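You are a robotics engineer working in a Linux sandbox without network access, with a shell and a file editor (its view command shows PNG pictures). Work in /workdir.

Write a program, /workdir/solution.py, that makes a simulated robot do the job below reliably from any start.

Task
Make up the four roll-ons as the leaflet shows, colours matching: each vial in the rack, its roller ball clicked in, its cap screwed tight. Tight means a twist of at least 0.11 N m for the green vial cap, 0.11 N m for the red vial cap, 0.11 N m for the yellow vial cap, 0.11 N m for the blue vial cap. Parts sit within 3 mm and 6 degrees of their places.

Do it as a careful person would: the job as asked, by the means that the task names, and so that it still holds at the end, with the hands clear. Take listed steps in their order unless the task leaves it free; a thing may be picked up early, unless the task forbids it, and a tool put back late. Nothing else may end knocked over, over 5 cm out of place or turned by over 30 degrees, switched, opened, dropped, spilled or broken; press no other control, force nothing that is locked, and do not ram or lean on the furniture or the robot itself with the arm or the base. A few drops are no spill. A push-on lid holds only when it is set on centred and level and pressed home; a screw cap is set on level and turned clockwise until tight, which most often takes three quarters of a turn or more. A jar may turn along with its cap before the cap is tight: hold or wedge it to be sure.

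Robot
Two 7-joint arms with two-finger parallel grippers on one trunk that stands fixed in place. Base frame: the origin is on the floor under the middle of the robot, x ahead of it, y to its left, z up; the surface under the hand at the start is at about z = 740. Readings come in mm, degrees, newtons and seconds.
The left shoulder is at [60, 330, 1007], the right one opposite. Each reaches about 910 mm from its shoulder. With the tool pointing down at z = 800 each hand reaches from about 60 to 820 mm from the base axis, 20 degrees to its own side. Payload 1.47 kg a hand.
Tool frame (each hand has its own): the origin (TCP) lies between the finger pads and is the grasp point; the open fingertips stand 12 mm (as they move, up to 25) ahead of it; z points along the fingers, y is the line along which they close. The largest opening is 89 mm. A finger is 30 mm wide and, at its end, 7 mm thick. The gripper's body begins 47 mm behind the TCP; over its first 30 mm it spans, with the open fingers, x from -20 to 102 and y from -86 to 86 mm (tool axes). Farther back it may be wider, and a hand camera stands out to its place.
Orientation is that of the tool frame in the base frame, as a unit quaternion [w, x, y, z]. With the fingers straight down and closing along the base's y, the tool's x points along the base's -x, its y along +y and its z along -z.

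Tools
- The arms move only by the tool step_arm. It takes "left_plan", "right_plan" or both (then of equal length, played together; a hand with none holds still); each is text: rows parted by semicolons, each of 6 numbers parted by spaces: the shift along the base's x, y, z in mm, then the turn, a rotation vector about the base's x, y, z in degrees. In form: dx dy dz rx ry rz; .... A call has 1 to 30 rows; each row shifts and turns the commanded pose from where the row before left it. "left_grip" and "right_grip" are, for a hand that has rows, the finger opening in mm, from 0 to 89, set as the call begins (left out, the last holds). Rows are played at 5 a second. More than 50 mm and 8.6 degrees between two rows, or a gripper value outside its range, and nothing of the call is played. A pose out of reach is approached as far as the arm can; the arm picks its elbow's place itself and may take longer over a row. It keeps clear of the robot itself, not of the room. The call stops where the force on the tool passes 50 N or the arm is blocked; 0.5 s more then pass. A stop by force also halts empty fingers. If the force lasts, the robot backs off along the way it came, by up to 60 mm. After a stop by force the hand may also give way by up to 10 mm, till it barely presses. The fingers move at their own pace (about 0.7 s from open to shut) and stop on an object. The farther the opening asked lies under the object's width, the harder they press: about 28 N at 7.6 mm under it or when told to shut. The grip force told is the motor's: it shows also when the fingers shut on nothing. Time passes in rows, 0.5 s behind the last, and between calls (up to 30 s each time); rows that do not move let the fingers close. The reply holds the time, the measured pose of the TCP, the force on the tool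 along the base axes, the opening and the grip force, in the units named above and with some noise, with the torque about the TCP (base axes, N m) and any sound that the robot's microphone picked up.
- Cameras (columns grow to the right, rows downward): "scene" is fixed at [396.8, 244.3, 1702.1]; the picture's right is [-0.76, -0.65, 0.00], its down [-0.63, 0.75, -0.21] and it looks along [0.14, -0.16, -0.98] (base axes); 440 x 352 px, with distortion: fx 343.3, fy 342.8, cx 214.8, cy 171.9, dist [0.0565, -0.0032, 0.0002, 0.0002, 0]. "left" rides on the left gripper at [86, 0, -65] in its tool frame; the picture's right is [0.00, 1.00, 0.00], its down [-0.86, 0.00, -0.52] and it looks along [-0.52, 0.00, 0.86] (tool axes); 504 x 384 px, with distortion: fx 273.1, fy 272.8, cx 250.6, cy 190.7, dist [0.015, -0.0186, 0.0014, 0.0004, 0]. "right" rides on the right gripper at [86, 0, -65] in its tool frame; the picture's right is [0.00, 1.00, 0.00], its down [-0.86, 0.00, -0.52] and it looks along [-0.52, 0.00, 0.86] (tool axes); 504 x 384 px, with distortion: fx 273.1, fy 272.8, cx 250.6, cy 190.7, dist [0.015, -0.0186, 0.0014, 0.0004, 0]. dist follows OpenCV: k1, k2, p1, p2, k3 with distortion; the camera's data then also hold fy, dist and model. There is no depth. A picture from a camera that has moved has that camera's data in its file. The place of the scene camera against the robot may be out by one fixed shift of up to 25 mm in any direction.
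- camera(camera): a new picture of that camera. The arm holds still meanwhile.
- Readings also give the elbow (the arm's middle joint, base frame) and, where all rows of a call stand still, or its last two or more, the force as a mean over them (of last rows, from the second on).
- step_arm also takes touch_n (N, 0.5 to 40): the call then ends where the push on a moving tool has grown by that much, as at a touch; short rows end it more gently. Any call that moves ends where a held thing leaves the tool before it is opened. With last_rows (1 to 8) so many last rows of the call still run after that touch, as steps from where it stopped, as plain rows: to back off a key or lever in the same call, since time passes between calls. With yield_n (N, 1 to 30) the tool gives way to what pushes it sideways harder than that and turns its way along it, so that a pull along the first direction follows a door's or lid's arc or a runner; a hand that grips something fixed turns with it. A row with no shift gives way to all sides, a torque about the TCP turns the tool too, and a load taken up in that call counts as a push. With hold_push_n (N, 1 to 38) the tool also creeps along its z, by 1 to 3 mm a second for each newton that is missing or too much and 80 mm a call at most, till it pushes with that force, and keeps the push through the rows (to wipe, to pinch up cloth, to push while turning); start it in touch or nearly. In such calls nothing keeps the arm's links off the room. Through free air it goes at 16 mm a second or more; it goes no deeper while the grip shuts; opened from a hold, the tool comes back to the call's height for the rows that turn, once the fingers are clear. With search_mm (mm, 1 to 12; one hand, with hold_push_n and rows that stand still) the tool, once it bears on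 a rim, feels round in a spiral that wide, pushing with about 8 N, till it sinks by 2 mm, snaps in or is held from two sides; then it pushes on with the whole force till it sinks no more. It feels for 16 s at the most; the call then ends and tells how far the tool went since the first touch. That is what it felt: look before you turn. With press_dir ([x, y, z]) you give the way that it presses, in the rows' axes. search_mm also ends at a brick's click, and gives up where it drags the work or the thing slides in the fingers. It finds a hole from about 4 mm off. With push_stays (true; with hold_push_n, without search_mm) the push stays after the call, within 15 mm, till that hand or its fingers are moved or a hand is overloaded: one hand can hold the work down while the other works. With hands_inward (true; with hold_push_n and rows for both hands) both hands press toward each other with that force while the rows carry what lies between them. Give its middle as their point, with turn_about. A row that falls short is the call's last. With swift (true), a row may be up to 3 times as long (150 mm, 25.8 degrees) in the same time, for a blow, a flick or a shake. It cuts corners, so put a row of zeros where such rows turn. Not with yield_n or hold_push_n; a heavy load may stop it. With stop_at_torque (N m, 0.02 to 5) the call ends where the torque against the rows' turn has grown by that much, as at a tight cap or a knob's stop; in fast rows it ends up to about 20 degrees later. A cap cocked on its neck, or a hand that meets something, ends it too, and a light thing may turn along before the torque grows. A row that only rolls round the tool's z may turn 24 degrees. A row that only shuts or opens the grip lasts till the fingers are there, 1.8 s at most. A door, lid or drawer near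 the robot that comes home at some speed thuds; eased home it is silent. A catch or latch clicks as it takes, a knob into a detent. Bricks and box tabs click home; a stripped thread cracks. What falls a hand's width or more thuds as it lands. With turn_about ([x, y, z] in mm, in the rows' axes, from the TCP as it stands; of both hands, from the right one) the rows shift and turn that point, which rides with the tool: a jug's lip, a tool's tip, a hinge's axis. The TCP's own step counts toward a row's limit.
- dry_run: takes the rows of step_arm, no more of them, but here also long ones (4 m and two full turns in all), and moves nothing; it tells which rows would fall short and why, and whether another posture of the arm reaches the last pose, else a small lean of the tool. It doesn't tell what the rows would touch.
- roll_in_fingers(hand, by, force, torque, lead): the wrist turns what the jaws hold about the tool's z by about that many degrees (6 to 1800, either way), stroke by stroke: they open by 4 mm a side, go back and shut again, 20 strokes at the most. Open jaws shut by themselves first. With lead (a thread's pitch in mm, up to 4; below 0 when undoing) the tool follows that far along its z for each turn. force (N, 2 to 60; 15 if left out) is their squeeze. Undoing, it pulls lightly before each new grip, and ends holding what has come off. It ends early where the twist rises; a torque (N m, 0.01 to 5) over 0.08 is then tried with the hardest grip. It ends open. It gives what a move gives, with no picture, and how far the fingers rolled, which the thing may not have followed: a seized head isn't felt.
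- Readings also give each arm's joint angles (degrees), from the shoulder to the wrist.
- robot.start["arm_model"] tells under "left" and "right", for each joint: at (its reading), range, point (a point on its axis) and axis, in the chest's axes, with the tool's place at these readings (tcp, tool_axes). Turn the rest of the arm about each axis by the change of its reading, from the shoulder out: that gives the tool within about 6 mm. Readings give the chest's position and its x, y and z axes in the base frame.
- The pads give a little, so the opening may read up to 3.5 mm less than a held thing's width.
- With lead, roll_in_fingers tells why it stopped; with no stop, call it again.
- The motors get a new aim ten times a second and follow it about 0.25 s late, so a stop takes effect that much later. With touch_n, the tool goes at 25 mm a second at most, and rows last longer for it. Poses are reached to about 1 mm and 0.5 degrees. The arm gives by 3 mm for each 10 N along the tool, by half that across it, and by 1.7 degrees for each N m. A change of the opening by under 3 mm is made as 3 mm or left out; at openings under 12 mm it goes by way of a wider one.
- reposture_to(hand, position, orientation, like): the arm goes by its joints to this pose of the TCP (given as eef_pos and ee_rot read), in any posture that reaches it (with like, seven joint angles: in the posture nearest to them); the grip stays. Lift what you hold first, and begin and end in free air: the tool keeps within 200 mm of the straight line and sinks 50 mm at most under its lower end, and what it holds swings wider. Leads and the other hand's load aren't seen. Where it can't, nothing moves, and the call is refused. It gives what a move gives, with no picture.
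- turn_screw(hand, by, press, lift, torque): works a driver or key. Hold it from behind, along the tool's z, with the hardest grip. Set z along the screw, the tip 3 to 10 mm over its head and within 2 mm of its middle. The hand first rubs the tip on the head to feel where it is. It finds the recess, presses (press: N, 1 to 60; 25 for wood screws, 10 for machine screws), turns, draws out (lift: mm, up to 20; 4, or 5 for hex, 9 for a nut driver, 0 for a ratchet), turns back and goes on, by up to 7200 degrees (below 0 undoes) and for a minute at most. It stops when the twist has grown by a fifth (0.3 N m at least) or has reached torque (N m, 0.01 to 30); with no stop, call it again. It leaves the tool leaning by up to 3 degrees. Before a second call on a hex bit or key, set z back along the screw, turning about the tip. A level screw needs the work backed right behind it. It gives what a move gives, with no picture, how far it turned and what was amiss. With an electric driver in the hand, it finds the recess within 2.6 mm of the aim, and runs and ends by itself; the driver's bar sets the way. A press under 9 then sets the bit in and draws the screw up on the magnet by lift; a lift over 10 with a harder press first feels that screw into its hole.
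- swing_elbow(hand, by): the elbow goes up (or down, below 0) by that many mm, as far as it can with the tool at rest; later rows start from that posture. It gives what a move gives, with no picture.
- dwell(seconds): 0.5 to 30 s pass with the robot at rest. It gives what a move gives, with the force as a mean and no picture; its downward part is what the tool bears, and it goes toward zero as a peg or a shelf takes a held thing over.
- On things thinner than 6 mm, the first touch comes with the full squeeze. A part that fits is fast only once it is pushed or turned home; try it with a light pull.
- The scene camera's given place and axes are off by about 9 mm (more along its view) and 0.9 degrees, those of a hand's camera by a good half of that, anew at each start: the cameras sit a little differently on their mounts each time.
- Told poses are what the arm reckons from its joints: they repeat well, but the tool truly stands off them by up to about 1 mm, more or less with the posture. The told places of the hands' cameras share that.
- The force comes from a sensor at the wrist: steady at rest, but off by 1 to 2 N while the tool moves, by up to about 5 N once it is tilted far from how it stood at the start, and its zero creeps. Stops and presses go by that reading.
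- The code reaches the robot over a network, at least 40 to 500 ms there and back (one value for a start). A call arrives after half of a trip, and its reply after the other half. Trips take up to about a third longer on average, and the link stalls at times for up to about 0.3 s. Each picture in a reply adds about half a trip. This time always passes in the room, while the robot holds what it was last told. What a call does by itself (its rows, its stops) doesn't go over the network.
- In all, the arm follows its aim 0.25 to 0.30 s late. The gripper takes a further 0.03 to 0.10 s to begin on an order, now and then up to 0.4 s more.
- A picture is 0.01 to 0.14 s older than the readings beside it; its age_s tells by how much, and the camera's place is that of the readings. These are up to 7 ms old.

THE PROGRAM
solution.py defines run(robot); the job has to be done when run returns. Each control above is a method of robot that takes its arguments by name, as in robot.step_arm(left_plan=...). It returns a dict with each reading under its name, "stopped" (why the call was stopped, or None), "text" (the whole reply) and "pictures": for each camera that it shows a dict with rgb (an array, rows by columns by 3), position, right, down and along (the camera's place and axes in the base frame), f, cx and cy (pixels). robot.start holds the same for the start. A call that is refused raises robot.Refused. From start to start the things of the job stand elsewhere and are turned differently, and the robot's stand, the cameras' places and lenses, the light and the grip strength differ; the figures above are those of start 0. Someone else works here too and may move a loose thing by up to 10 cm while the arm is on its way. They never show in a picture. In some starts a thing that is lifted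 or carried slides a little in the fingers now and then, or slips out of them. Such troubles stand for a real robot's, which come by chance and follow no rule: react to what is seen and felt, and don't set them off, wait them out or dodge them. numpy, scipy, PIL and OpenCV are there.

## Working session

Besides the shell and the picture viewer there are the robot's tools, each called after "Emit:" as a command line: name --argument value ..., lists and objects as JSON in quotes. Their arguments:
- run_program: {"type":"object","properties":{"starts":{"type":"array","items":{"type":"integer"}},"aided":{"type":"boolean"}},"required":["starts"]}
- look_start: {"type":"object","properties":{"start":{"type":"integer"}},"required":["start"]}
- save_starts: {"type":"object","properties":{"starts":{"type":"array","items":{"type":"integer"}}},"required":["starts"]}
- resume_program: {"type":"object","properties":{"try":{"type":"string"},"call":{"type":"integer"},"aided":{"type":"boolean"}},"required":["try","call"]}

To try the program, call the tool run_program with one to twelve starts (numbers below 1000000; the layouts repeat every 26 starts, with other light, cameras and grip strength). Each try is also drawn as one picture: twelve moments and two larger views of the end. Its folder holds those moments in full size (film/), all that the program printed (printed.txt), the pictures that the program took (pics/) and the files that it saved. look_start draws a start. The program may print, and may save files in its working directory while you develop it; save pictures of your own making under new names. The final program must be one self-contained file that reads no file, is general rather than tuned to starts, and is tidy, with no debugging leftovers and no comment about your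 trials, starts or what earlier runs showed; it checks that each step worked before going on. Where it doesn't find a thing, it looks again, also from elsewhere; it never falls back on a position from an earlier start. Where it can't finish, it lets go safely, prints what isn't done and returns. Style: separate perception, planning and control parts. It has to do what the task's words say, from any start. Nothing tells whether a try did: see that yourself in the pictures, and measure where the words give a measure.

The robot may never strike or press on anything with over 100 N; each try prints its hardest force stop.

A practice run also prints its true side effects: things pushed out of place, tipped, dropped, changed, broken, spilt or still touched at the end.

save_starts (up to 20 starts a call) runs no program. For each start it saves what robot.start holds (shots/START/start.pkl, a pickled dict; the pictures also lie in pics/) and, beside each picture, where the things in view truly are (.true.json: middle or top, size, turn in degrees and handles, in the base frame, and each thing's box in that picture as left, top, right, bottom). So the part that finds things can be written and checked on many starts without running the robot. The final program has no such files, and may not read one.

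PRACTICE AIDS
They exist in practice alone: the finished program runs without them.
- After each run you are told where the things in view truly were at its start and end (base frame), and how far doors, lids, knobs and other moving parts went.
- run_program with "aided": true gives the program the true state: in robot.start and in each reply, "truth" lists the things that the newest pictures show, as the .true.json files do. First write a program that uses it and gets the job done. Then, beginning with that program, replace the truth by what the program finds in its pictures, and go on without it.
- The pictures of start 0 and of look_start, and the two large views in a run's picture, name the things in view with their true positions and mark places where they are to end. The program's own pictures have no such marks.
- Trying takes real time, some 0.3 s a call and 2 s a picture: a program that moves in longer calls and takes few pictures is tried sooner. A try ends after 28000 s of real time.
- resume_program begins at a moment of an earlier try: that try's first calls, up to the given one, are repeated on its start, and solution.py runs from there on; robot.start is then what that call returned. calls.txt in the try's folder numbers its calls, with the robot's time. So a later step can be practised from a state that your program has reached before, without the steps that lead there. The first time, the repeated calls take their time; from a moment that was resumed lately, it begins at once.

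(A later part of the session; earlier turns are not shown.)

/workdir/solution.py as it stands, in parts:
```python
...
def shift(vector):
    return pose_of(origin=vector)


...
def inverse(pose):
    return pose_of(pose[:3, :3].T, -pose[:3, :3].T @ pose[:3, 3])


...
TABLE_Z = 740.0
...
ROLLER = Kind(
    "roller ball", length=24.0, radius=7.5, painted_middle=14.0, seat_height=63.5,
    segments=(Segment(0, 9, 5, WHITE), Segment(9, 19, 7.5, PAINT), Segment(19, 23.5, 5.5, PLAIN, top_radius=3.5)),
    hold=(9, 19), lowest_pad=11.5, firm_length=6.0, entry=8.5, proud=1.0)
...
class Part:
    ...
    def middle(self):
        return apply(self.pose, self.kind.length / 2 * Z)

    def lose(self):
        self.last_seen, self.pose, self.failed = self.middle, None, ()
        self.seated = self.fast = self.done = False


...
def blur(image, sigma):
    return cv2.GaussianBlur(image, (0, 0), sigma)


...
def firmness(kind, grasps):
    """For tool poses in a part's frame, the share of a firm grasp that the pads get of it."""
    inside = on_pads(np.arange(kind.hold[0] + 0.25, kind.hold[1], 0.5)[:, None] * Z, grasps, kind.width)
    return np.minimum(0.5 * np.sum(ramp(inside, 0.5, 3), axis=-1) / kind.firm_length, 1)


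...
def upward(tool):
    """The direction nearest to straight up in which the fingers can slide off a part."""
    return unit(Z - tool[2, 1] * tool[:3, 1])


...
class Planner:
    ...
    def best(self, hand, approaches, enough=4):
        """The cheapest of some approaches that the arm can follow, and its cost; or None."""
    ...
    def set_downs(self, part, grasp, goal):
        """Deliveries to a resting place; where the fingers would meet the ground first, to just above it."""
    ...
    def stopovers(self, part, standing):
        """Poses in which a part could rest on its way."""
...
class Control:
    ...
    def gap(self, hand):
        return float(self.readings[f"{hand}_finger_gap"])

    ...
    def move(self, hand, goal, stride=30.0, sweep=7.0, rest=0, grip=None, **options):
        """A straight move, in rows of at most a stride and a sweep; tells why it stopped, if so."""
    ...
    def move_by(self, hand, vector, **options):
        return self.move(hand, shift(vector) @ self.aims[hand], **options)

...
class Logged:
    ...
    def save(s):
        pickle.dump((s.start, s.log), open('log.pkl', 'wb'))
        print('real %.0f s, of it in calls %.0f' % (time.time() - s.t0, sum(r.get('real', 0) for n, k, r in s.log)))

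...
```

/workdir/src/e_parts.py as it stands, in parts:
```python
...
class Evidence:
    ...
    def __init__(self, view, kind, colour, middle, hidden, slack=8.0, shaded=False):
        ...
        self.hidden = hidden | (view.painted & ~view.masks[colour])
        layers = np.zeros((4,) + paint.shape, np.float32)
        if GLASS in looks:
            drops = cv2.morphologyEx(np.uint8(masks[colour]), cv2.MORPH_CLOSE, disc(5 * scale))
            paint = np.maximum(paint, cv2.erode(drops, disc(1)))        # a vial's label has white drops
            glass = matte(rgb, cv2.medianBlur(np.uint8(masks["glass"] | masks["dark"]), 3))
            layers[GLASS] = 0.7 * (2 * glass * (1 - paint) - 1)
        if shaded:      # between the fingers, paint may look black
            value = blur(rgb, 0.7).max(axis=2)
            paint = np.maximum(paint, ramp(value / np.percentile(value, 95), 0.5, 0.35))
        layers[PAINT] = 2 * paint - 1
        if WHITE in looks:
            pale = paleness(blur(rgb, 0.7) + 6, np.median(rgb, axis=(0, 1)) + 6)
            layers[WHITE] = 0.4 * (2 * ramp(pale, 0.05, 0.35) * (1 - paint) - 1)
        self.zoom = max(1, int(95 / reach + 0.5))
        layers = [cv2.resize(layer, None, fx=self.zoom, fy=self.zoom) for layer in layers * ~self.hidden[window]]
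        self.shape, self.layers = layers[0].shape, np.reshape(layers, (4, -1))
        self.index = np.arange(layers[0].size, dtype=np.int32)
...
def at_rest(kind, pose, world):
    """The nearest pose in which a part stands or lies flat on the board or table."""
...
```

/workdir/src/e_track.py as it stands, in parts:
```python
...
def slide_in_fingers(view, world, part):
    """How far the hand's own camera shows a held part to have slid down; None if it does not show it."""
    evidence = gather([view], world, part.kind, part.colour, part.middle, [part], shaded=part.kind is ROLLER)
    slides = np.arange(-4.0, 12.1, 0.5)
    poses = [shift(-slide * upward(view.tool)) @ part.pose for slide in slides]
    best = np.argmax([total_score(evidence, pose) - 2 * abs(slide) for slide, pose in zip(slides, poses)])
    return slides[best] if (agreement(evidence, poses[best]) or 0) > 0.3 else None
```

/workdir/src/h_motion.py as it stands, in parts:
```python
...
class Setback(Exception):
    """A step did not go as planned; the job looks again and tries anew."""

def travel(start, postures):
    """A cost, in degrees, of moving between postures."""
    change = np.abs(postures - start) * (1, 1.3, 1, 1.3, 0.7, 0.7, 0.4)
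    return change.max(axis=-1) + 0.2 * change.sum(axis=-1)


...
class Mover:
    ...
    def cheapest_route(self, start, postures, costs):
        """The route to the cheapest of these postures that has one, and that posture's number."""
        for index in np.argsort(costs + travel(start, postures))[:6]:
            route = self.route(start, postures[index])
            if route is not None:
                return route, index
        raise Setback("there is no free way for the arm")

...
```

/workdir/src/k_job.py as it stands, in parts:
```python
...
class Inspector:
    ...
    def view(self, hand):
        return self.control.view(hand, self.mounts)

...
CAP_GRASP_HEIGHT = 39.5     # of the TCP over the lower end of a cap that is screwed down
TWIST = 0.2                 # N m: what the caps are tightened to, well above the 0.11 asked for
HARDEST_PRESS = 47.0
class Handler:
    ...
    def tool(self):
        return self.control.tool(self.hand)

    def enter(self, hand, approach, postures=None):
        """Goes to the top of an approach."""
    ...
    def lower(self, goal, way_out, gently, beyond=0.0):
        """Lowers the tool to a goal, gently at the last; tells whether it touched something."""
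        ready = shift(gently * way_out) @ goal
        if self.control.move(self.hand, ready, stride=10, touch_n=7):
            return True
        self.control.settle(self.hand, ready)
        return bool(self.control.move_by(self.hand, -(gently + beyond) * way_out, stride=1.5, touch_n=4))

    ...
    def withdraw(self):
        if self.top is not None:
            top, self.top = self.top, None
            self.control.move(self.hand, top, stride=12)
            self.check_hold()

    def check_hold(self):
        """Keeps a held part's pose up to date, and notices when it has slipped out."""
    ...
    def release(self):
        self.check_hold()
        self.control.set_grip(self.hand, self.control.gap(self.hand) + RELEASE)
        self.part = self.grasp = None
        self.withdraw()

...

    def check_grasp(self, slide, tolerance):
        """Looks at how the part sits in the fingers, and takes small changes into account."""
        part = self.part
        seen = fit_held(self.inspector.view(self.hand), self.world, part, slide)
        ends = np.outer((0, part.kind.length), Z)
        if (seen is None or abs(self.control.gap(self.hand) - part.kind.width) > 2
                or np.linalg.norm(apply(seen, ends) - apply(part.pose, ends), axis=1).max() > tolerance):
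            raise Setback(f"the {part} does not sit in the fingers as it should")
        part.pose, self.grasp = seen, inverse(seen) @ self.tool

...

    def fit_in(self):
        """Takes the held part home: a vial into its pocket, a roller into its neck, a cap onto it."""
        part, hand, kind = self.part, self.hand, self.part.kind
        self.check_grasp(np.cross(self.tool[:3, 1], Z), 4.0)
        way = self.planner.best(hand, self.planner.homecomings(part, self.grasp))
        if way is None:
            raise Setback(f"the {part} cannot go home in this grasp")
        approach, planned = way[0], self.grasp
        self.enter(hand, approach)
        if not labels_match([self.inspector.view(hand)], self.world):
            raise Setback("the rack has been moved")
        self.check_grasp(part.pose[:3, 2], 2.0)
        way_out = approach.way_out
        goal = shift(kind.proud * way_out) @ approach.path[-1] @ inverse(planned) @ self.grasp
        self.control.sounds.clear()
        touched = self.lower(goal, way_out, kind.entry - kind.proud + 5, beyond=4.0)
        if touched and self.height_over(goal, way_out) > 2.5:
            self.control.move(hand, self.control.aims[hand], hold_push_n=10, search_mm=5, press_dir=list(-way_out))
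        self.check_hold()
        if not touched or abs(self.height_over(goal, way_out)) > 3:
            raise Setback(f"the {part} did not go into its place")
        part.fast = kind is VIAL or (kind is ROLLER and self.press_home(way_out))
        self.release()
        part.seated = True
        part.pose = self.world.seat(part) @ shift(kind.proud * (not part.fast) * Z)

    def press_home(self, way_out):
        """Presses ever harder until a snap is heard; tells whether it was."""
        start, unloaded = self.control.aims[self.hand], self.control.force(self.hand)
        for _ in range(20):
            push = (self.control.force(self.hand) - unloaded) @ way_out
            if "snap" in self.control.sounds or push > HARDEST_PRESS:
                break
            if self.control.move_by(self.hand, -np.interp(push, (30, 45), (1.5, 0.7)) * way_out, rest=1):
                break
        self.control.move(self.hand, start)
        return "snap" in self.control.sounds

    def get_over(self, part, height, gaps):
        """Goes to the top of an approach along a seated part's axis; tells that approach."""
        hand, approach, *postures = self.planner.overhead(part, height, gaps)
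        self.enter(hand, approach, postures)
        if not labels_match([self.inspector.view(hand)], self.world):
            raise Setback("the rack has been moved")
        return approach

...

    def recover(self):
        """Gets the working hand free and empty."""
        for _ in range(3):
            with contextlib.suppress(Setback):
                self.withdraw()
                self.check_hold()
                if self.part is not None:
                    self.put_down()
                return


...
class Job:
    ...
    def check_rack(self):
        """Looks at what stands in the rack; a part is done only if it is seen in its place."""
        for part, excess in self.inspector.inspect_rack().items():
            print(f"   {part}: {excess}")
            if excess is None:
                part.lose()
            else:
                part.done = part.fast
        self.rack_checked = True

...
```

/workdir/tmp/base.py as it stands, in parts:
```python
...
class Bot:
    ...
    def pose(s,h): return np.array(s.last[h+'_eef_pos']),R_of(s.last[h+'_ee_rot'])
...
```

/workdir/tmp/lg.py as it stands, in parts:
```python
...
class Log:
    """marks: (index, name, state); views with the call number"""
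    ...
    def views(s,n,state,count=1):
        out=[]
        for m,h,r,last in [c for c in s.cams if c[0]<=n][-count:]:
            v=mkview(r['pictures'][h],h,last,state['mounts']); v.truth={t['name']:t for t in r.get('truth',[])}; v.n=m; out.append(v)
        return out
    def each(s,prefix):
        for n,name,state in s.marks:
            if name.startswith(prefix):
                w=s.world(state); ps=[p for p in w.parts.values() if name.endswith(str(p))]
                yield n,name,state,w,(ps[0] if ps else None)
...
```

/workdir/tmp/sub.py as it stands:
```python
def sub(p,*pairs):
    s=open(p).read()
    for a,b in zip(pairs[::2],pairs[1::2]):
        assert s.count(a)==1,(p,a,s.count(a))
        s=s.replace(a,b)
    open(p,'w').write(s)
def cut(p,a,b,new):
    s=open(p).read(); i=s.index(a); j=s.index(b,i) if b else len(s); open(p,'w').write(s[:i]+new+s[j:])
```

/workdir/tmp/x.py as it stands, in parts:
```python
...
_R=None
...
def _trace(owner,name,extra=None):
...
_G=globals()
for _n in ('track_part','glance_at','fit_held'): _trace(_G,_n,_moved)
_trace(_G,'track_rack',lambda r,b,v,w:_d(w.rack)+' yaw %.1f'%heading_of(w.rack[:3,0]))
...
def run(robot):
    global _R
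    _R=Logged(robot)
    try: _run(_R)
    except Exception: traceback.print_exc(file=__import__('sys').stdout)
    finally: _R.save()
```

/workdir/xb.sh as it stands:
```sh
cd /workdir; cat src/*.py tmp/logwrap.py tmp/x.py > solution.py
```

View /workdir/tmp/a.png

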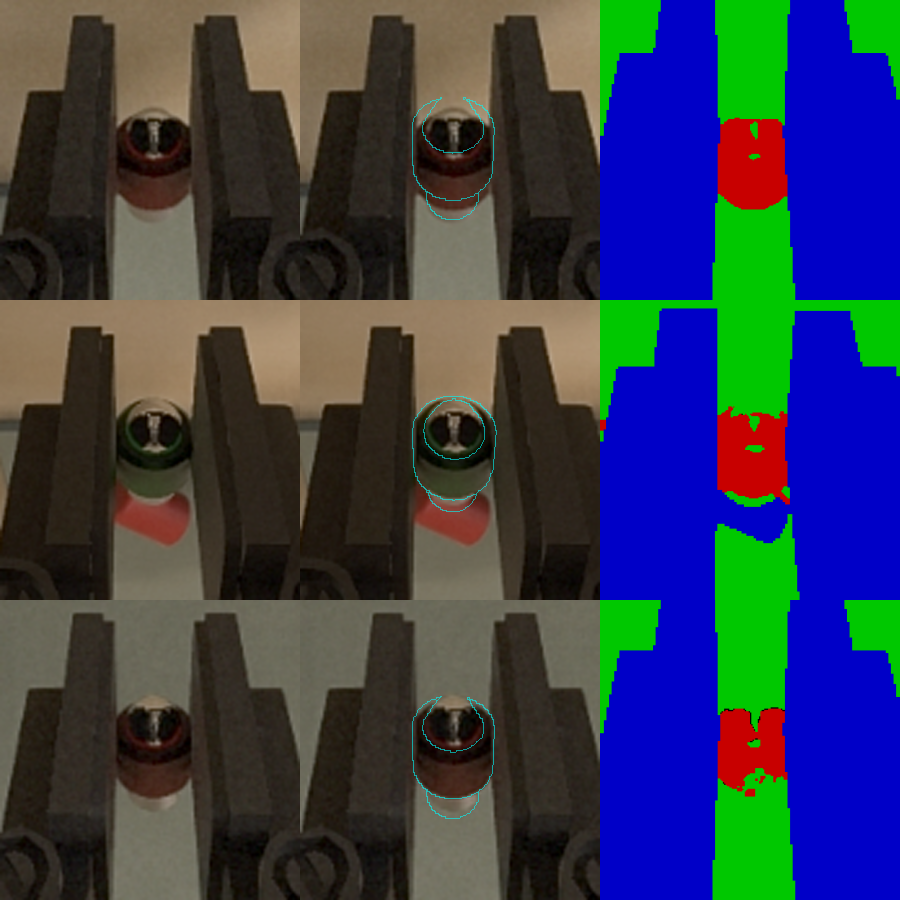

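```bash
cd /workdir && python3 - <<'EOF'
exec(open('/workdir/tmp/sub.py').read())
sub('src/e_parts.py',"value = blur(rgb, 0.7).max(axis=2)","value = blur(rgb, 0.7).min(axis=2)","95), 0.5, 0.35))","95), 0.55, 0.4))")
cut('src/k_job.py','    def check_grasp','    def fit_in','''    def check_grasp(self):
        """Looks at how the part sits in the fingers, and takes a small slide into account."""
        part = self.part
        slide = slide_in_fingers(self.inspector.view(self.hand), self.world, part)
        if slide is not None and slide >= 2:
            part.pose = shift(-slide * upward(self.tool)) @ part.pose
            self.grasp = inverse(part.pose) @ self.tool
        if (slide is None or slide > 8 or firmness(part.kind, self.grasp) < 0.3
                or abs(self.control.gap(self.hand) - part.kind.width) > 2):
            raise Setback(f"the {part} does not sit in the fingers as it should")

    def put_down(self, goals=()):
        """Lays the held part down: at one of the goals, at another free spot, or where it came from."""
        part, hand, planner = self.part, self.hand, self.planner
        goals = itertools.chain(goals, *(planner.stopovers(part, standing) for standing in (False, True)))
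        ways = filter(None, (planner.best(hand, planner.set_downs(part, self.grasp, goal)) for goal in goals))
        for approach, _ in itertools.chain(itertools.islice(ways, 3), [(self.source, 0)]):
            with contextlib.suppress(NoWay):
                self.enter(hand, approach)
                self.lower(approach.path[-1], approach.way_out, 20, beyond=1.0)
                self.release()
                part.pose = at_rest(part.kind, part.pose, self.world)
                return
        self.let_go()

    def let_go(self):
        """The last resort: lowers the held part straight down until it bears on something, and leaves it there."""
        part, self.top = self.part, self.tool
        self.control.move_by(self.hand, (TABLE_Z - part.middle[2]) * Z, stride=5, touch_n=4)
        self.release()
        part.lose()

''')
sub('src/k_job.py',"self.check_grasp(np.cross(self.tool[:3, 1], Z), 4.0)","self.check_grasp()",
"self.check_grasp(part.pose[:3, 2], 2.0)","self.check_grasp()",
"press_dir=list(-way_out))","press_dir=(-way_out).tolist())")
cut('src/k_job.py','    def press_home','    def get_over','''    def press_home(self, way_out):
        """Presses ever harder, giving way sideways, until a snap is heard; tells whether it was."""
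        start, unloaded = self.control.aims[self.hand], self.control.force(self.hand)
        for _ in range(30):
            force = self.control.force(self.hand) - unloaded
            push = force @ way_out
            if "snap" in self.control.sounds or push > HARDEST_PRESS:
                break
            step = 0.3 * (force - push * way_out) - np.interp(push, (35, 45), (3.0, 1.5)) * way_out
            if self.control.move_by(self.hand, step, rest=1):
                break
        self.control.move(self.hand, start)
        return "snap" in self.control.sounds

''')
cut('src/k_job.py','    def recover','\n\n# =====','''    def recover(self):
        """Gets the working hand free and empty."""
        for last_resort in (False, False, True, True):
            with contextlib.suppress(Setback):
                self.withdraw()
                self.check_hold()
                if self.part is not None:
                    self.let_go() if last_resort else self.put_down()
                return
''')
sub('src/h_motion.py','''def travel(start''','''class NoWay(Setback):
    """Nothing has moved, for want of a free way."""


def travel(start''','''raise Setback("there is no free way for the arm")''','''raise NoWay("there is no free way for the arm")''')
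sub('src/k_job.py','''            print(f"   {part}: {excess}")
            if excess is None:
                part.lose()
            else:
                part.done = part.fast
''','''            if excess is None or excess > 6:
                part.lose()
            else:
                part.fast &= excess < 3.5
                part.done = part.fast
''',"TWIST = 0.2 ","TWIST = 0.16")
sub('tmp/x.py',"('track_part','glance_at','fit_held'): _trace(_G,_n,_moved)","('track_part','glance_at'): _trace(_G,_n,_moved)\n_trace(_G,'slide_in_fingers')",
"    _R=Logged(robot)\n","    _R=Logged(robot); import sys; _out=sys.stdout; sys.stdout=open('trace.txt','w')\n",
"    finally: _R.save()\n","    finally:\n        _R.save(); sys.stdout.close(); sys.stdout=_out\n        print(*[l.strip()[:90] for l in open('trace.txt').read().splitlines() if not l[:4].strip().isdigit()][-8:],sep='|')\n")
EOF
sed -i "s/L.each('fit_held')/L.each('fit_held')/" tmp/t.py
cat > tmp/t.py <<'EOF'
exec(open('/workdir/tmp/lg.py').read())
for run in ('018_start0','018_start2'):
    L=Log(run)
    print(*['%d:%s'%(n,slide_in_fingers(L.views(n,state)[0],w,p)) for n,name,state,w,p in L.each('fit_held') if p.kind is ROLLER])
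EOF
python3 tmp/t.py; sh xb.sh; python3 -m py_compile solution.py
```

```text
323:0.0 362:0.0 368:2.0 417:1.0 447:0.0 481:-1.0 511:0.0 541:0.0 575:-1.0 602:0.0 633:1.0 663:-1.0 693:-0.5 726:0.0 758:-2.0 786:0.0 819:0.0 847:-0.5 877:0.0 908:0.0 959:0.0 992:0.0 1029:0.0 1056:-0.5
369:None 401:-0.5 405:0.5 464:-0.5 515:-0.5 554:-1.0 591:-0.5 618:-1.0 647:0.0 677:-0.5 710:-1.0 738:-0.5 767:0.5 791:-2.0 824:0.0 849:-0.5
```

Emit:
run_program --starts '[0,1,2,3,4,5,6,7,8,9,10,11]' --aided true

```text
start 0: the program ran to its end; ended at 1465 s after 650 calls; force stops 0; side effects: none; picture: runs/019_start0/film.png
truly, at the start (base frame, mm): vial rack middle [524.0, 25.0, 764.0], turned -7.0 degrees; rosemary oil vial middle [691.0, 288.0, 784.0], turned -46.0 degrees; hibiscus oil vial middle [553.0, 244.0, 784.0], turned 49.0 degrees; argan oil vial middle [504.0, 289.0, 784.0], turned -85.0 degrees; mint oil vial middle [618.0, 272.0, 784.0], turned 55.0 degrees; green roller ball middle [738.0, 261.0, 755.0], turned 96.0 degrees; green vial cap middle [742.0, 12.0, 760.0], turned -173.0 degrees; red roller ball middle [723.0, 211.0, 755.0], turned -2.0 degrees; red vial cap middle [526.0, -164.0, 760.0], turned 137.0 degrees; yellow roller ball middle [724.0, -86.0, 755.0], turned 14.0 degrees; yellow vial cap middle [491.0, -118.0, 760.0], turned -145.0 degrees; blue roller ball middle [724.0, 93.0, 755.0], turned -45.0 degrees; blue vial cap middle [594.0, -271.0, 752.0], turned -148.0 degrees; roll-on kit board middle [618.0, 60.0, 749.0], turned -90.0 degrees
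truly, at the end (base frame, mm): vial rack middle [525.0, 29.0, 764.0], turned -23.0 degrees; rosemary oil vial middle [459.0, 68.0, 793.0], turned -23.0 degrees; hibiscus oil vial middle [505.0, 48.0, 794.0], turned 67.0 degrees; argan oil vial middle [551.0, 28.0, 795.0], turned -22.0 degrees; mint oil vial middle [597.0, 8.0, 796.0], turned -113.0 degrees; green vial cap middle [458.0, 68.0, 833.0], turned -128.0 degrees; red vial cap middle [504.0, 48.0, 834.0], turned -106.0 degrees; yellow vial cap middle [550.0, 28.0, 835.0], turned -97.0 degrees; blue vial cap middle [596.0, 8.0, 836.0], turned 85.0 degrees
Setback: the green roller ball slipped out of the fingers.|Setback: the fingers missed the green roller ball.|Setback: the green roller ball is not where it was.|REFUSED reposture_to it found no way there; nothing moved|Setback: the blue cap did not go into its place.|All four roll-ons are made up.|real 1465 s, of it in calls 1340

start 1: the program ran to its end; ended at 1299 s after 640 calls; force stops 0; side effects: none; picture: runs/019_start1/film.png
truly, at the start (base frame, mm): vial rack middle [539.0, 9.0, 764.0], turned 163.0 degrees; rosemary oil vial middle [629.0, 285.0, 776.0], turned 53.0 degrees; hibiscus oil vial middle [491.0, 143.0, 784.0], turned 155.0 degrees; argan oil vial middle [568.0, 200.0, 784.0], turned -70.0 degrees; mint oil vial middle [629.0, 178.0, 784.0], turned -59.0 degrees; green roller ball middle [730.0, -15.0, 755.0], turned -177.0 degrees; green vial cap middle [715.0, -249.0, 760.0], turned -24.0 degrees; red roller ball middle [626.0, 140.0, 755.0], turned -168.0 degrees; red vial cap middle [549.0, -248.0, 760.0], turned 23.0 degrees; yellow roller ball middle [689.0, 173.0, 755.0], turned -15.0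 degrees; yellow vial cap middle [550.0, -151.0, 760.0], turned 13.0 degrees; blue roller ball middle [739.0, 37.0, 755.0], turned -118.0 degrees; blue vial cap middle [592.0, -152.0, 760.0], turned -89.0 degrees; roll-on kit board middle [618.0, -40.0, 749.0], turned -90.0 degrees
truly, at the end (base frame, mm): vial rack middle [539.0, 11.0, 764.0], turned 160.0 degrees; rosemary oil vial middle [605.0, -24.0, 796.0], turned -18.0 degrees; hibiscus oil vial middle [558.0, -7.0, 795.0], turned -19.0 degrees; argan oil vial middle [511.0, 10.0, 794.0], turned 160.0 degrees; mint oil vial middle [464.0, 27.0, 794.0], turned -110.0 degrees; green vial cap middle [604.0, -24.0, 836.0], turned 93.0 degrees; red vial cap middle [557.0, -7.0, 835.0], turned 63.0 degrees; yellow vial cap middle [510.0, 10.0, 834.0], turned -90.0 degrees; blue vial cap middle [463.0, 27.0, 834.0], turned -31.0 degrees
Setback: the left arm was stopped: stopped (left hand): the held thing left the tool; the |REFUSED reposture_to it found no way there; nothing moved|Setback: the yellow cap did not go into its place.|All four roll-ons are made up.|real 1347 s, of it in calls 1216

start 2: the program ran to its end; ended at 1573 s after 683 calls; force stops 0; side effects: none; picture: runs/019_start2/film.png
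truly, at the start (base frame, mm): vial rack middle [578.0, -40.0, 765.0], turned -90.0 degrees; rosemary oil vial middle [658.0, 306.0, 776.0], turned -50.0 degrees; hibiscus oil vial middle [504.0, 114.0, 784.0], turned -91.0 degrees; argan oil vial middle [431.0, 250.0, 752.0], turned -52.0 degrees; mint oil vial middle [663.0, -83.0, 784.0], turned -15.0 degrees; green roller ball middle [660.0, -131.0, 755.0], turned -25.0 degrees; green vial cap middle [661.0, -22.0, 760.0], turned 163.0 degrees; red roller ball middle [654.0, 111.0, 755.0], turned 157.0 degrees; red vial cap middle [451.0, -234.0, 752.0], turned 178.0 degrees; yellow roller ball middle [725.0, 153.0, 755.0], turned 147.0 degrees; yellow vial cap middle [575.0, -195.0, 760.0], turned 147.0 degrees; blue roller ball middle [733.0, -232.0, 755.0], turned 171.0 degrees; blue vial cap middle [587.0, -354.0, 752.0], turned -174.0 degrees; roll-on kit board middle [618.0, -40.0, 749.0], turned -90.0 degrees
truly, at the end (base frame, mm): vial rack middle [580.0, -38.0, 765.0], turned -90.0 degrees; rosemary oil vial middle [590.0, 37.0, 796.0], turned 1.0 degrees; hibiscus oil vial middle [590.0, -12.0, 796.0], turned -88.0 degrees; argan oil vial middle [590.0, -62.0, 796.0], turned 1.0 degrees; mint oil vial middle [590.0, -113.0, 796.0], turned 90.0 degrees; green vial cap middle [590.0, 37.0, 836.0], turned 22.0 degrees; red vial cap middle [590.0, -12.0, 836.0], turned 160.0 degrees; yellow vial cap middle [590.0, -62.0, 836.0], turned -43.0 degrees; blue vial cap middle [590.0, -113.0, 836.0], turned -77.0 degrees
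Setback: there is no free way for the arm.|Setback: the fingers missed the yellow roller ball.|Setback: the blue roller ball did not go into its place.|Setback: the yellow roller ball is not where it was.|All four roll-ons are made up.|real 1634 s, of it in calls 1489

start 3: the program ran to its end; ended at 1206 s after 570 calls; force stops 0; side effects: none; picture: runs/019_start3/film.png
truly, at the start (base frame, mm): vial rack middle [575.0, 37.0, 765.0], turned -88.0 degrees; rosemary oil vial middle [627.0, 405.0, 776.0], turned 95.0 degrees; hibiscus oil vial middle [489.0, 222.0, 784.0], turned 154.0 degrees; argan oil vial middle [483.0, 296.0, 784.0], turned -96.0 degrees; mint oil vial middle [661.0, 55.0, 784.0], turned 45.0 degrees; green roller ball middle [716.0, 135.0, 755.0], turned 164.0 degrees; green vial cap middle [640.0, -104.0, 760.0], turned 76.0 degrees; red roller ball middle [709.0, -138.0, 755.0], turned 130.0 degrees; red vial cap middle [566.0, -184.0, 760.0], turned 105.0 degrees; yellow roller ball middle [652.0, 96.0, 755.0], turned -109.0 degrees; yellow vial cap middle [532.0, -113.0, 760.0], turned 73.0 degrees; blue roller ball middle [646.0, 225.0, 755.0], turned 133.0 degrees; blue vial cap middle [668.0, -305.0, 752.0], turned 73.0 degrees; roll-on kit board middle [615.0, 38.0, 749.0], turned -88.0 degrees
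truly, at the end (base frame, mm): vial rack middle [575.0, 39.0, 765.0], turned -88.0 degrees; rosemary oil vial middle [583.0, 114.0, 796.0], turned -178.0 degrees; hibiscus oil vial middle [584.0, 64.0, 796.0], turned -178.0 degrees; argan oil vial middle [586.0, 14.0, 796.0], turned -86.0 degrees; mint oil vial middle [588.0, -36.0, 796.0], turned 93.0 degrees; green vial cap middle [583.0, 114.0, 836.0], turned 7.0 degrees; red vial cap middle [584.0, 64.0, 836.0], turned 14.0 degrees; yellow vial cap middle [586.0, 14.0, 836.0], turned 18.0 degrees; blue vial cap middle [588.0, -36.0, 836.0], turned -64.0 degrees
REFUSED reposture_to it found no way there; nothing moved|All four roll-ons are made up.|real 1257 s, of it in calls 1151

start 4: the program ran to its end; ended at 1420 s after 644 calls; force stops 0; side effects: none; picture: runs/019_start4/film.png
truly, at the start (base frame, mm): vial rack middle [543.0, -19.0, 764.0], turned -168.0 degrees; rosemary oil vial middle [699.0, 364.0, 776.0], turned -13.0 degrees; hibiscus oil vial middle [454.0, 199.0, 776.0], turned 142.0 degrees; argan oil vial middle [503.0, 263.0, 784.0], turned 102.0 degrees; mint oil vial middle [684.0, -85.0, 784.0], turned -28.0 degrees; green roller ball middle [700.0, 110.0, 755.0], turned 89.0 degrees; green vial cap middle [717.0, -146.0, 760.0], turned 55.0 degrees; red roller ball middle [736.0, 159.0, 755.0], turned -137.0 degrees; red vial cap middle [510.0, -215.0, 760.0], turned 114.0 degrees; yellow roller ball middle [652.0, 220.0, 755.0], turned -72.0 degrees; yellow vial cap middle [417.0, -117.0, 752.0], turned 13.0 degrees; blue roller ball middle [672.0, 72.0, 755.0], turned 168.0 degrees; blue vial cap middle [663.0, -330.0, 752.0], turned 153.0 degrees
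truly, at the end (base frame, mm): vial rack middle [543.0, -18.0, 764.0], turned -169.0 degrees; rosemary oil vial middle [618.0, -14.0, 796.0], turned 13.0 degrees; hibiscus oil vial middle [568.0, -23.0, 795.0], turned 103.0 degrees; argan oil vial middle [520.0, -33.0, 794.0], turned -168.0 degrees; mint oil vial middle [470.0, -43.0, 794.0], turned 12.0 degrees; green vial cap middle [617.0, -14.0, 836.0], turned 119.0 degrees; red vial cap middle [568.0, -24.0, 835.0], turned 125.0 degrees; yellow vial cap middle [519.0, -33.0, 834.0], turned -16.0 degrees; blue vial cap middle [470.0, -43.0, 834.0], turned 120.0 degrees
REFUSED reposture_to it found no way there; nothing moved|REFUSED reposture_to it found no way there; nothing moved|REFUSED reposture_to it found no way there; nothing moved|Setback: the fingers missed the yellow cap.|Setback: the yellow cap is not where it was.|All four roll-ons are made up.|real 1408 s, of it in calls 1288

start 5: the program ran to its end; ended at 1373 s after 799 calls; force stops 1, the hardest at 51 N; side effects: none; picture: runs/019_start5/film.png
truly, at the start (base frame, mm): vial rack middle [532.0, -59.0, 765.0], turned -81.0 degrees; rosemary oil vial middle [630.0, 245.0, 784.0], turned -28.0 degrees; hibiscus oil vial middle [526.0, 139.0, 784.0], turned -16.0 degrees; argan oil vial middle [542.0, 193.0, 784.0], turned -39.0 degrees; mint oil vial middle [647.0, -102.0, 784.0], turned 9.0 degrees; green roller ball middle [613.0, 139.0, 755.0], turned 161.0 degrees; green vial cap middle [669.0, -180.0, 760.0], turned 129.0 degrees; red roller ball middle [719.0, -37.0, 755.0], turned 104.0 degrees; red vial cap middle [454.0, -282.0, 756.0], turned -125.0 degrees; yellow roller ball middle [689.0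, 174.0, 755.0], turned -69.0 degrees; yellow vial cap middle [492.0, -220.0, 760.0], turned -144.0 degrees; blue roller ball middle [718.0, -177.0, 755.0], turned 121.0 degrees; blue vial cap middle [662.0, -373.0, 752.0], turned 115.0 degrees; roll-on kit board middle [606.0, -38.0, 749.0], turned -92.0 degrees
truly, at the end (base frame, mm): vial rack middle [532.0, -57.0, 765.0], turned -82.0 degrees; rosemary oil vial middle [531.0, 18.0, 796.0], turned 9.0 degrees; hibiscus oil vial middle [538.0, -31.0, 796.0], turned 9.0 degrees; argan oil vial middle [545.0, -81.0, 796.0], turned -170.0 degrees; mint oil vial middle [420.0, -119.0, 752.0], turned 90.0 degrees; green vial cap middle [531.0, 18.0, 836.0], turned 1.0 degrees; red vial cap middle [538.0, -31.0, 836.0], turned -5.0 degrees; yellow vial cap middle [545.0, -81.0, 836.0], turned 24.0 degrees; blue vial cap middle [375.0, -119.0, 752.0], turned 90.0 degrees
REFUSED reposture_to it found no way there; nothing moved|Setback: reposture_to was refused: it found no way there; nothing moved.|REFUSED reposture_to it found no way there; nothing moved|Setback: the blue cap did not go into its place.|Setback: the blue roller ball is nowhere to be seen.|Setback: there is no way to pick the blue roller ball up.|Not done: blue roller ball, blue cap.|real 1433 s, of it in calls 1311

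start 6: the program ran to its end; ended at 1508 s after 738 calls; force stops 0; side effects: none; picture: runs/019_start6/film.png
truly, at the start (base frame, mm): vial rack middle [520.0, 4.0, 764.0], turned 36.0 degrees; rosemary oil vial middle [766.0, 270.0, 752.0], turned -168.0 degrees; hibiscus oil vial middle [475.0, 181.0, 784.0], turned 127.0 degrees; argan oil vial middle [489.0, 253.0, 784.0], turned -25.0 degrees; mint oil vial middle [768.0, -95.0, 773.0], turned -179.0 degrees; green roller ball middle [705.0, -138.0, 755.0], turned 69.0 degrees; green vial cap middle [704.0, -177.0, 760.0], turned 131.0 degrees; red roller ball middle [614.0, 195.0, 755.0], turned -16.0 degrees; red vial cap middle [534.0, -274.0, 760.0], turned -42.0 degrees; yellow roller ball middle [647.0, 208.0, 755.0], turned 9.0 degrees; yellow vial cap middle [439.0, -131.0, 752.0], turned 166.0 degrees; blue roller ball middle [755.0, 84.0, 747.0], turned -153.0 degrees; blue vial cap middle [610.0, -330.0, 752.0], turned -90.0 degrees; roll-on kit board middle [603.0, -4.0, 749.0], turned -87.0 degrees
truly, at the end (base frame, mm): vial rack middle [520.0, 0.0, 764.0], turned 35.0 degrees; rosemary oil vial middle [452.0, -35.0, 793.0], turned 127.0 degrees; hibiscus oil vial middle [493.0, -6.0, 794.0], turned -55.0 degrees; argan oil vial middle [534.0, 22.0, 795.0], turned 127.0 degrees; mint oil vial middle [393.0, 120.0, 752.0], turned -180.0 degrees; green vial cap middle [451.0, -35.0, 833.0], turned -26.0 degrees; red vial cap middle [492.0, -6.0, 834.0], turned 110.0 degrees; yellow vial cap middle [533.0, 22.0, 835.0], turned -48.0 degrees; blue roller ball middle [755.0, 84.0, 747.0], turned -153.0 degrees; blue vial cap middle [610.0, -330.0, 752.0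], turned -90.0 degrees
Setback: the blue vial does not sit in the fingers as it should.|Setback: the blue vial does not sit in the fingers as it should.|Setback: the blue vial does not sit in the fingers as it should.|Setback: the blue vial does not sit in the fingers as it should.|Setback: the blue vial does not sit in the fingers as it should.|REFUSED reposture_to it found no way there; nothing moved|Not done: blue vial, blue roller ball, blue cap.|real 1505 s, of it in calls 1372

start 7: the program ran to its end; ended at 1175 s after 558 calls; force stops 0; side effects: none; picture: runs/019_start7/film.png
truly, at the start (base frame, mm): vial rack middle [579.0, 14.0, 765.0], turned -101.0 degrees; rosemary oil vial middle [772.0, 338.0, 776.0], turned -18.0 degrees; hibiscus oil vial middle [617.0, 239.0, 784.0], turned 98.0 degrees; argan oil vial middle [569.0, 242.0, 784.0], turned -60.0 degrees; mint oil vial middle [757.0, 178.0, 784.0], turned -130.0 degrees; green roller ball middle [706.0, 121.0, 755.0], turned -162.0 degrees; green vial cap middle [790.0, -97.0, 759.0], turned 79.0 degrees; red roller ball middle [810.0, 208.0, 747.0], turned -66.0 degrees; red vial cap middle [564.0, -238.0, 760.0], turned 70.0 degrees; yellow roller ball middle [664.0, -62.0, 755.0], turned 89.0 degrees; yellow vial cap middle [598.0, -157.0, 760.0], turned 100.0 degrees; blue roller ball middle [693.0, -155.0, 755.0], turned -180.0 degrees; blue vial cap middle [633.0, -240.0, 760.0], turned 140.0 degrees; folded yellow t-shirt middle [842.0, 798.0, 899.0], turned -89.0 degrees; folded yellow t-shirt middle [851.0, 802.0, 878.0], turned -91.0 degrees; linen board middle [848.0, 800.0, 864.0], turned -90.0 degrees
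truly, at the end (base frame, mm): vial rack middle [569.0, 17.0, 765.0], turned -102.0 degrees; rosemary oil vial middle [593.0, 89.0, 796.0], turned -10.0 degrees; hibiscus oil vial middle [583.0, 40.0, 796.0], turned 169.0 degrees; argan oil vial middle [573.0, -9.0, 796.0], turned 80.0 degrees; mint oil vial middle [563.0, -59.0, 796.0], turned 169.0 degrees; green vial cap middle [593.0, 89.0, 836.0], turned -19.0 degrees; red vial cap middle [583.0, 40.0, 836.0], turned -12.0 degrees; yellow vial cap middle [573.0, -9.0, 836.0], turned -18.0 degrees; blue vial cap middle [563.0, -59.0, 836.0], turned -9.0 degrees
All four roll-ons are made up.|real 1282 s, of it in calls 1177

start 8: the program ran to its end; ended at 2125 s after 1132 calls; force stops 1, the hardest at 52 N; side effects: none; picture: runs/019_start8/film.png
truly, at the start (base frame, mm): vial rack middle [520.0, 103.0, 764.0], turned -30.0 degrees; rosemary oil vial middle [755.0, 372.0, 776.0], turned -115.0 degrees; hibiscus oil vial middle [529.0, 235.0, 784.0], turned 128.0 degrees; argan oil vial middle [538.0, 297.0, 784.0], turned 113.0 degrees; mint oil vial middle [746.0, 173.0, 784.0], turned 37.0 degrees; green roller ball middle [766.0, -74.0, 747.0], turned -4.0 degrees; green vial cap middle [694.0, -64.0, 760.0], turned -70.0 degrees; red roller ball middle [715.0, -131.0, 755.0], turned 65.0 degrees; red vial cap middle [519.0, -134.0, 760.0], turned -4.0 degrees; yellow roller ball middle [669.0, 1.0, 755.0], turned 22.0 degrees; yellow vial cap middle [559.0, -70.0, 760.0], turned 36.0 degrees; blue roller ball middle [743.0, 68.0, 755.0], turned 2.0 degrees; blue vial cap middle [624.0, -255.0, 752.0], turned 96.0 degrees; roll-on kit board middle [618.0, 60.0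, 749.0], turned -90.0 degrees
truly, at the end (base frame, mm): vial rack middle [503.0, 106.0, 763.0], turned -53.0 degrees; rosemary oil vial middle [463.0, 172.0, 791.0], turned -143.0 degrees; hibiscus oil vial middle [494.0, 132.0, 794.0], turned -143.0 degrees; argan oil vial middle [524.0, 92.0, 796.0], turned -143.0 degrees; mint oil vial middle [554.0, 52.0, 798.0], turned 38.0 degrees; green roller ball middle [769.0, -74.0, 747.0], turned -1.0 degrees; green vial cap middle [707.0, -77.0, 760.0], turned -70.0 degrees; red vial cap middle [491.0, 132.0, 834.0], turned -109.0 degrees; yellow vial cap middle [521.0, 92.0, 836.0], turned 55.0 degrees; blue vial cap middle [551.0, 52.0, 838.0], turned 145.0 degrees
Setback: the red roller ball did not go into its place.|Setback: there is no way to pick the green roller ball up.|Setback: there is no way to pick the green roller ball up.|Setback: there is no way to pick the green roller ball up.|Setback: the fingers met something on their way to the blue cap.|Setback: the fingers met something on their way to the blue cap.|Not done: green roller ball, green cap.|real 2200 s, of it in calls 2045

start 9: the program ran to its end; ended at 1525 s after 802 calls; force stops 0; side effects: none; picture: runs/019_start9/film.png
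truly, at the start (base frame, mm): vial rack middle [571.0, -112.0, 765.0], turned 94.0 degrees; rosemary oil vial middle [652.0, 135.0, 784.0], turned -52.0 degrees; hibiscus oil vial middle [415.0, 49.0, 752.0], turned 52.0 degrees; argan oil vial middle [568.0, 100.0, 784.0], turned -70.0 degrees; mint oil vial middle [601.0, 41.0, 784.0], turned 42.0 degrees; green roller ball middle [737.0, -77.0, 755.0], turned -176.0 degrees; green vial cap middle [614.0, -339.0, 760.0], turned 163.0 degrees; red roller ball middle [656.0, -267.0, 755.0], turned -153.0 degrees; red vial cap middle [531.0, -356.0, 760.0], turned 137.0 degrees; yellow roller ball middle [728.0, -313.0, 755.0], turned 123.0 degrees; yellow vial cap middle [533.0, -274.0, 760.0], turned -47.0 degrees; blue roller ball middle [657.0, -147.0, 755.0], turned 169.0 degrees; blue vial cap middle [741.0, -395.0, 760.0], turned 141.0 degrees; roll-on kit board middle [618.0, -140.0, 749.0], turned -90.0 degrees
truly, at the end (base frame, mm): vial rack middle [572.0, -110.0, 765.0], turned 94.0 degrees; rosemary oil vial middle [567.0, -186.0, 796.0], turned 6.0 degrees; hibiscus oil vial middle [432.0, 163.0, 752.0], turned 44.0 degrees; argan oil vial middle [560.0, -86.0, 796.0], turned -175.0 degrees; mint oil vial middle [556.0, -36.0, 796.0], turned -176.0 degrees; green vial cap middle [567.0, -186.0, 836.0], turned -6.0 degrees; red roller ball middle [654.0, -267.0, 755.0], turned -145.0 degrees; red vial cap middle [528.0, -355.0, 760.0], turned -173.0 degrees; yellow vial cap middle [560.0, -86.0, 836.0], turned 6.0 degrees; blue vial cap middle [556.0, -36.0, 836.0], turned -16.0 degrees
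REFUSED reposture_to it found no way there; nothing moved|REFUSED reposture_to it found no way there; nothing moved|REFUSED reposture_to it found no way there; nothing moved|REFUSED reposture_to it found no way there; nothing moved|REFUSED reposture_to it found no way there; nothing moved|REFUSED reposture_to it found no way there; nothing moved|Not done: red vial, red roller ball, red cap.|real 1530 s, of it in calls 1402

start 10: the program ran to its end; ended at 1255 s after 616 calls; force stops 0; side effects: none; picture: runs/019_start10/film.png
truly, at the start (base frame, mm): vial rack middle [489.0, -111.0, 763.0], turned 172.0 degrees; rosemary oil vial middle [599.0, 201.0, 784.0], turned 79.0 degrees; hibiscus oil vial middle [518.0, 123.0, 784.0], turned -80.0 degrees; argan oil vial middle [520.0, 219.0, 784.0], turned -126.0 degrees; mint oil vial middle [745.0, 139.0, 784.0], turned 109.0 degrees; green roller ball middle [661.0, -144.0, 755.0], turned -134.0 degrees; green vial cap middle [695.0, -215.0, 760.0], turned -103.0 degrees; red roller ball middle [744.0, -137.0, 755.0], turned -161.0 degrees; red vial cap middle [491.0, -289.0, 760.0], turned -37.0 degrees; yellow roller ball middle [706.0, -170.0, 755.0], turned 12.0 degrees; yellow vial cap middle [548.0, -32.0, 760.0], turned -23.0 degrees; blue roller ball middle [660.0, 26.0, 755.0], turned -132.0 degrees; blue vial cap middle [707.0, -306.0, 760.0], turned -83.0 degrees; roll-on kit board middle [620.0, -29.0, 749.0], turned -91.0 degrees
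truly, at the end (base frame, mm): vial rack middle [491.0, -104.0, 763.0], turned 153.0 degrees; rosemary oil vial middle [551.0, -148.0, 796.0], turned -27.0 degrees; hibiscus oil vial middle [507.0, -125.0, 795.0], turned 155.0 degrees; argan oil vial middle [463.0, -102.0, 793.0], turned 65.0 degrees; mint oil vial middle [418.0, -79.0, 792.0], turned -117.0 degrees; green vial cap middle [550.0, -148.0, 836.0], turned 55.0 degrees; red vial cap middle [506.0, -125.0, 835.0], turned -64.0 degrees; yellow vial cap middle [461.0, -102.0, 833.0], turned -111.0 degrees; blue vial cap middle [417.0, -79.0, 832.0], turned -76.0 degrees
Setback: the fingers missed the green roller ball.|Setback: the red cap does not sit in the fingers as it should.|Setback: the rack is not where it was.|Setback: the rack is not where it was.|All four roll-ons are made up.|real 1340 s, of it in calls 1237

start 11: the program ran to its end; ended at 1528 s after 764 calls; force stops 0; side effects: none; picture: runs/019_start11/film.png
truly, at the start (base frame, mm): vial rack middle [576.0, -45.0, 765.0], turned -92.0 degrees; rosemary oil vial middle [639.0, 322.0, 776.0], turned -22.0 degrees; hibiscus oil vial middle [514.0, 113.0, 784.0], turned -136.0 degrees; argan oil vial middle [504.0, 186.0, 784.0], turned -129.0 degrees; mint oil vial middle [712.0, -105.0, 784.0], turned 63.0 degrees; green roller ball middle [711.0, -59.0, 755.0], turned -165.0 degrees; green vial cap middle [723.0, -229.0, 760.0], turned 100.0 degrees; red roller ball middle [730.0, -191.0, 755.0], turned 93.0 degrees; red vial cap middle [466.0, -270.0, 756.0], turned -140.0 degrees; yellow roller ball middle [700.0, 135.0, 755.0], turned 116.0 degrees; yellow vial cap middle [555.0, -192.0, 760.0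], turned 94.0 degrees; blue roller ball middle [640.0, -29.0, 755.0], turned 106.0 degrees; blue vial cap middle [617.0, -307.0, 760.0], turned 144.0 degrees; roll-on kit board middle [616.0, -47.0, 749.0], turned -92.0 degrees
truly, at the end (base frame, mm): vial rack middle [576.0, -45.0, 765.0], turned -92.0 degrees; rosemary oil vial middle [588.0, 30.0, 796.0], turned 88.0 degrees; hibiscus oil vial middle [587.0, -20.0, 796.0], turned -91.0 degrees; argan oil vial middle [585.0, -70.0, 796.0], turned 178.0 degrees; mint oil vial middle [583.0, -120.0, 796.0], turned 90.0 degrees; green vial cap middle [588.0, 30.0, 836.0], turned -12.0 degrees; red vial cap middle [587.0, -20.0, 836.0], turned 21.0 degrees; yellow vial cap middle [585.0, -70.0, 836.0], turned 0.0 degrees; blue vial cap middle [583.0, -120.0, 836.0], turned -156.0 degrees
Setback: the yellow roller ball did not go into its place.|REFUSED reposture_to it found no way there; nothing moved|REFUSED reposture_to it found no way there; nothing moved|Setback: the blue cap does not sit in the fingers as it should.|Setback: the left arm was stopped: stopped (left hand): the held thing left the tool; the |Setback: the blue cap does not sit in the fingers as it should.|All four roll-ons are made up.|real 1556 s, of it in calls 1397
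```

```bash
cd /workdir; cp -r src tmp/src019; for s in 0 1 2 3 4 5 6 7 8 9 10 11; do echo "== $s: $(grep -c REFUSED runs/019_start$s/trace.txt) refused"; grep "^Setback\|Traceback" runs/019_start$s/trace.txt | cut -c10-100 | uniq -c; done
```

```text
== 0: 1 refused
      1 the green roller ball slipped out of the fingers.
      1 the fingers missed the green roller ball.
      1 the green roller ball is not where it was.
      1 the blue cap did not go into its place.
== 1: 1 refused
      1 the left arm was stopped: stopped (left hand): the held thing left the tool; the commanded 
      1 the yellow cap did not go into its place.
== 2: 0 refused
      1 there is no free way for the arm.
      1 the fingers missed the yellow roller ball.
      1 the blue roller ball did not go into its place.
      1 the yellow roller ball is not where it was.
== 3: 1 refused
== 4: 3 refused
      1 the fingers missed the yellow cap.
      1 the yellow cap is not where it was.
== 5: 9 refused
      5 the rack has been moved.
      1 reposture_to was refused: it found no way there; nothing moved.
      1 the blue cap did not go into its place.
      1 the blue roller ball is nowhere to be seen.
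      1 there is no way to pick the blue roller ball up.
== 6: 5 refused
      7 the blue vial does not sit in the fingers as it should.
== 7: 0 refused
== 8: 1 refused
      1 the green vial did not go into its place.
      1 the red vial did not go into its place.
      1 the blue vial did not go into its place.
      1 the red vial does not sit in the fingers as it should.
      1 there is no way to pick the green roller ball up.
      1 the yellow roller ball does not sit in the fingers as it should.
      1 there is no way to pick the green roller ball up.
      1 the blue roller ball does not sit in the fingers as it should.
      1 there is no way to pick the green roller ball up.
      1 the red roller ball did not go into its place.
      1 the blue roller ball did not go into its place.
      1 there is no way to pick the green roller ball up.
      1 the red roller ball did not go into its place.
      1 there is no way to pick the green roller ball up.
      1 the red roller ball did not go into its place.
      3 there is no way to pick the green roller ball up.
      2 the fingers met something on their way to the blue cap.
== 9: 13 refused
      7 the red vial does not sit in the fingers as it should.
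      1 the fingers missed the red vial.
      1 the green roller ball does not sit in the fingers as it should.
      1 the blue roller ball does not sit in the fingers as it should.
== 10: 0 refused
      1 the fingers missed the green roller ball.
      1 the red cap does not sit in the fingers as it should.
      2 the rack is not where it was.
== 11: 2 refused
      1 the green vial does not sit in the fingers as it should.
      1 the yellow roller ball did not go into its place.
      1 the blue cap does not sit in the fingers as it should.
      1 the left arm was stopped: stopped (left hand): the held thing left the tool; the commanded 
      1 the blue cap does not sit in the fingers as it should.
```

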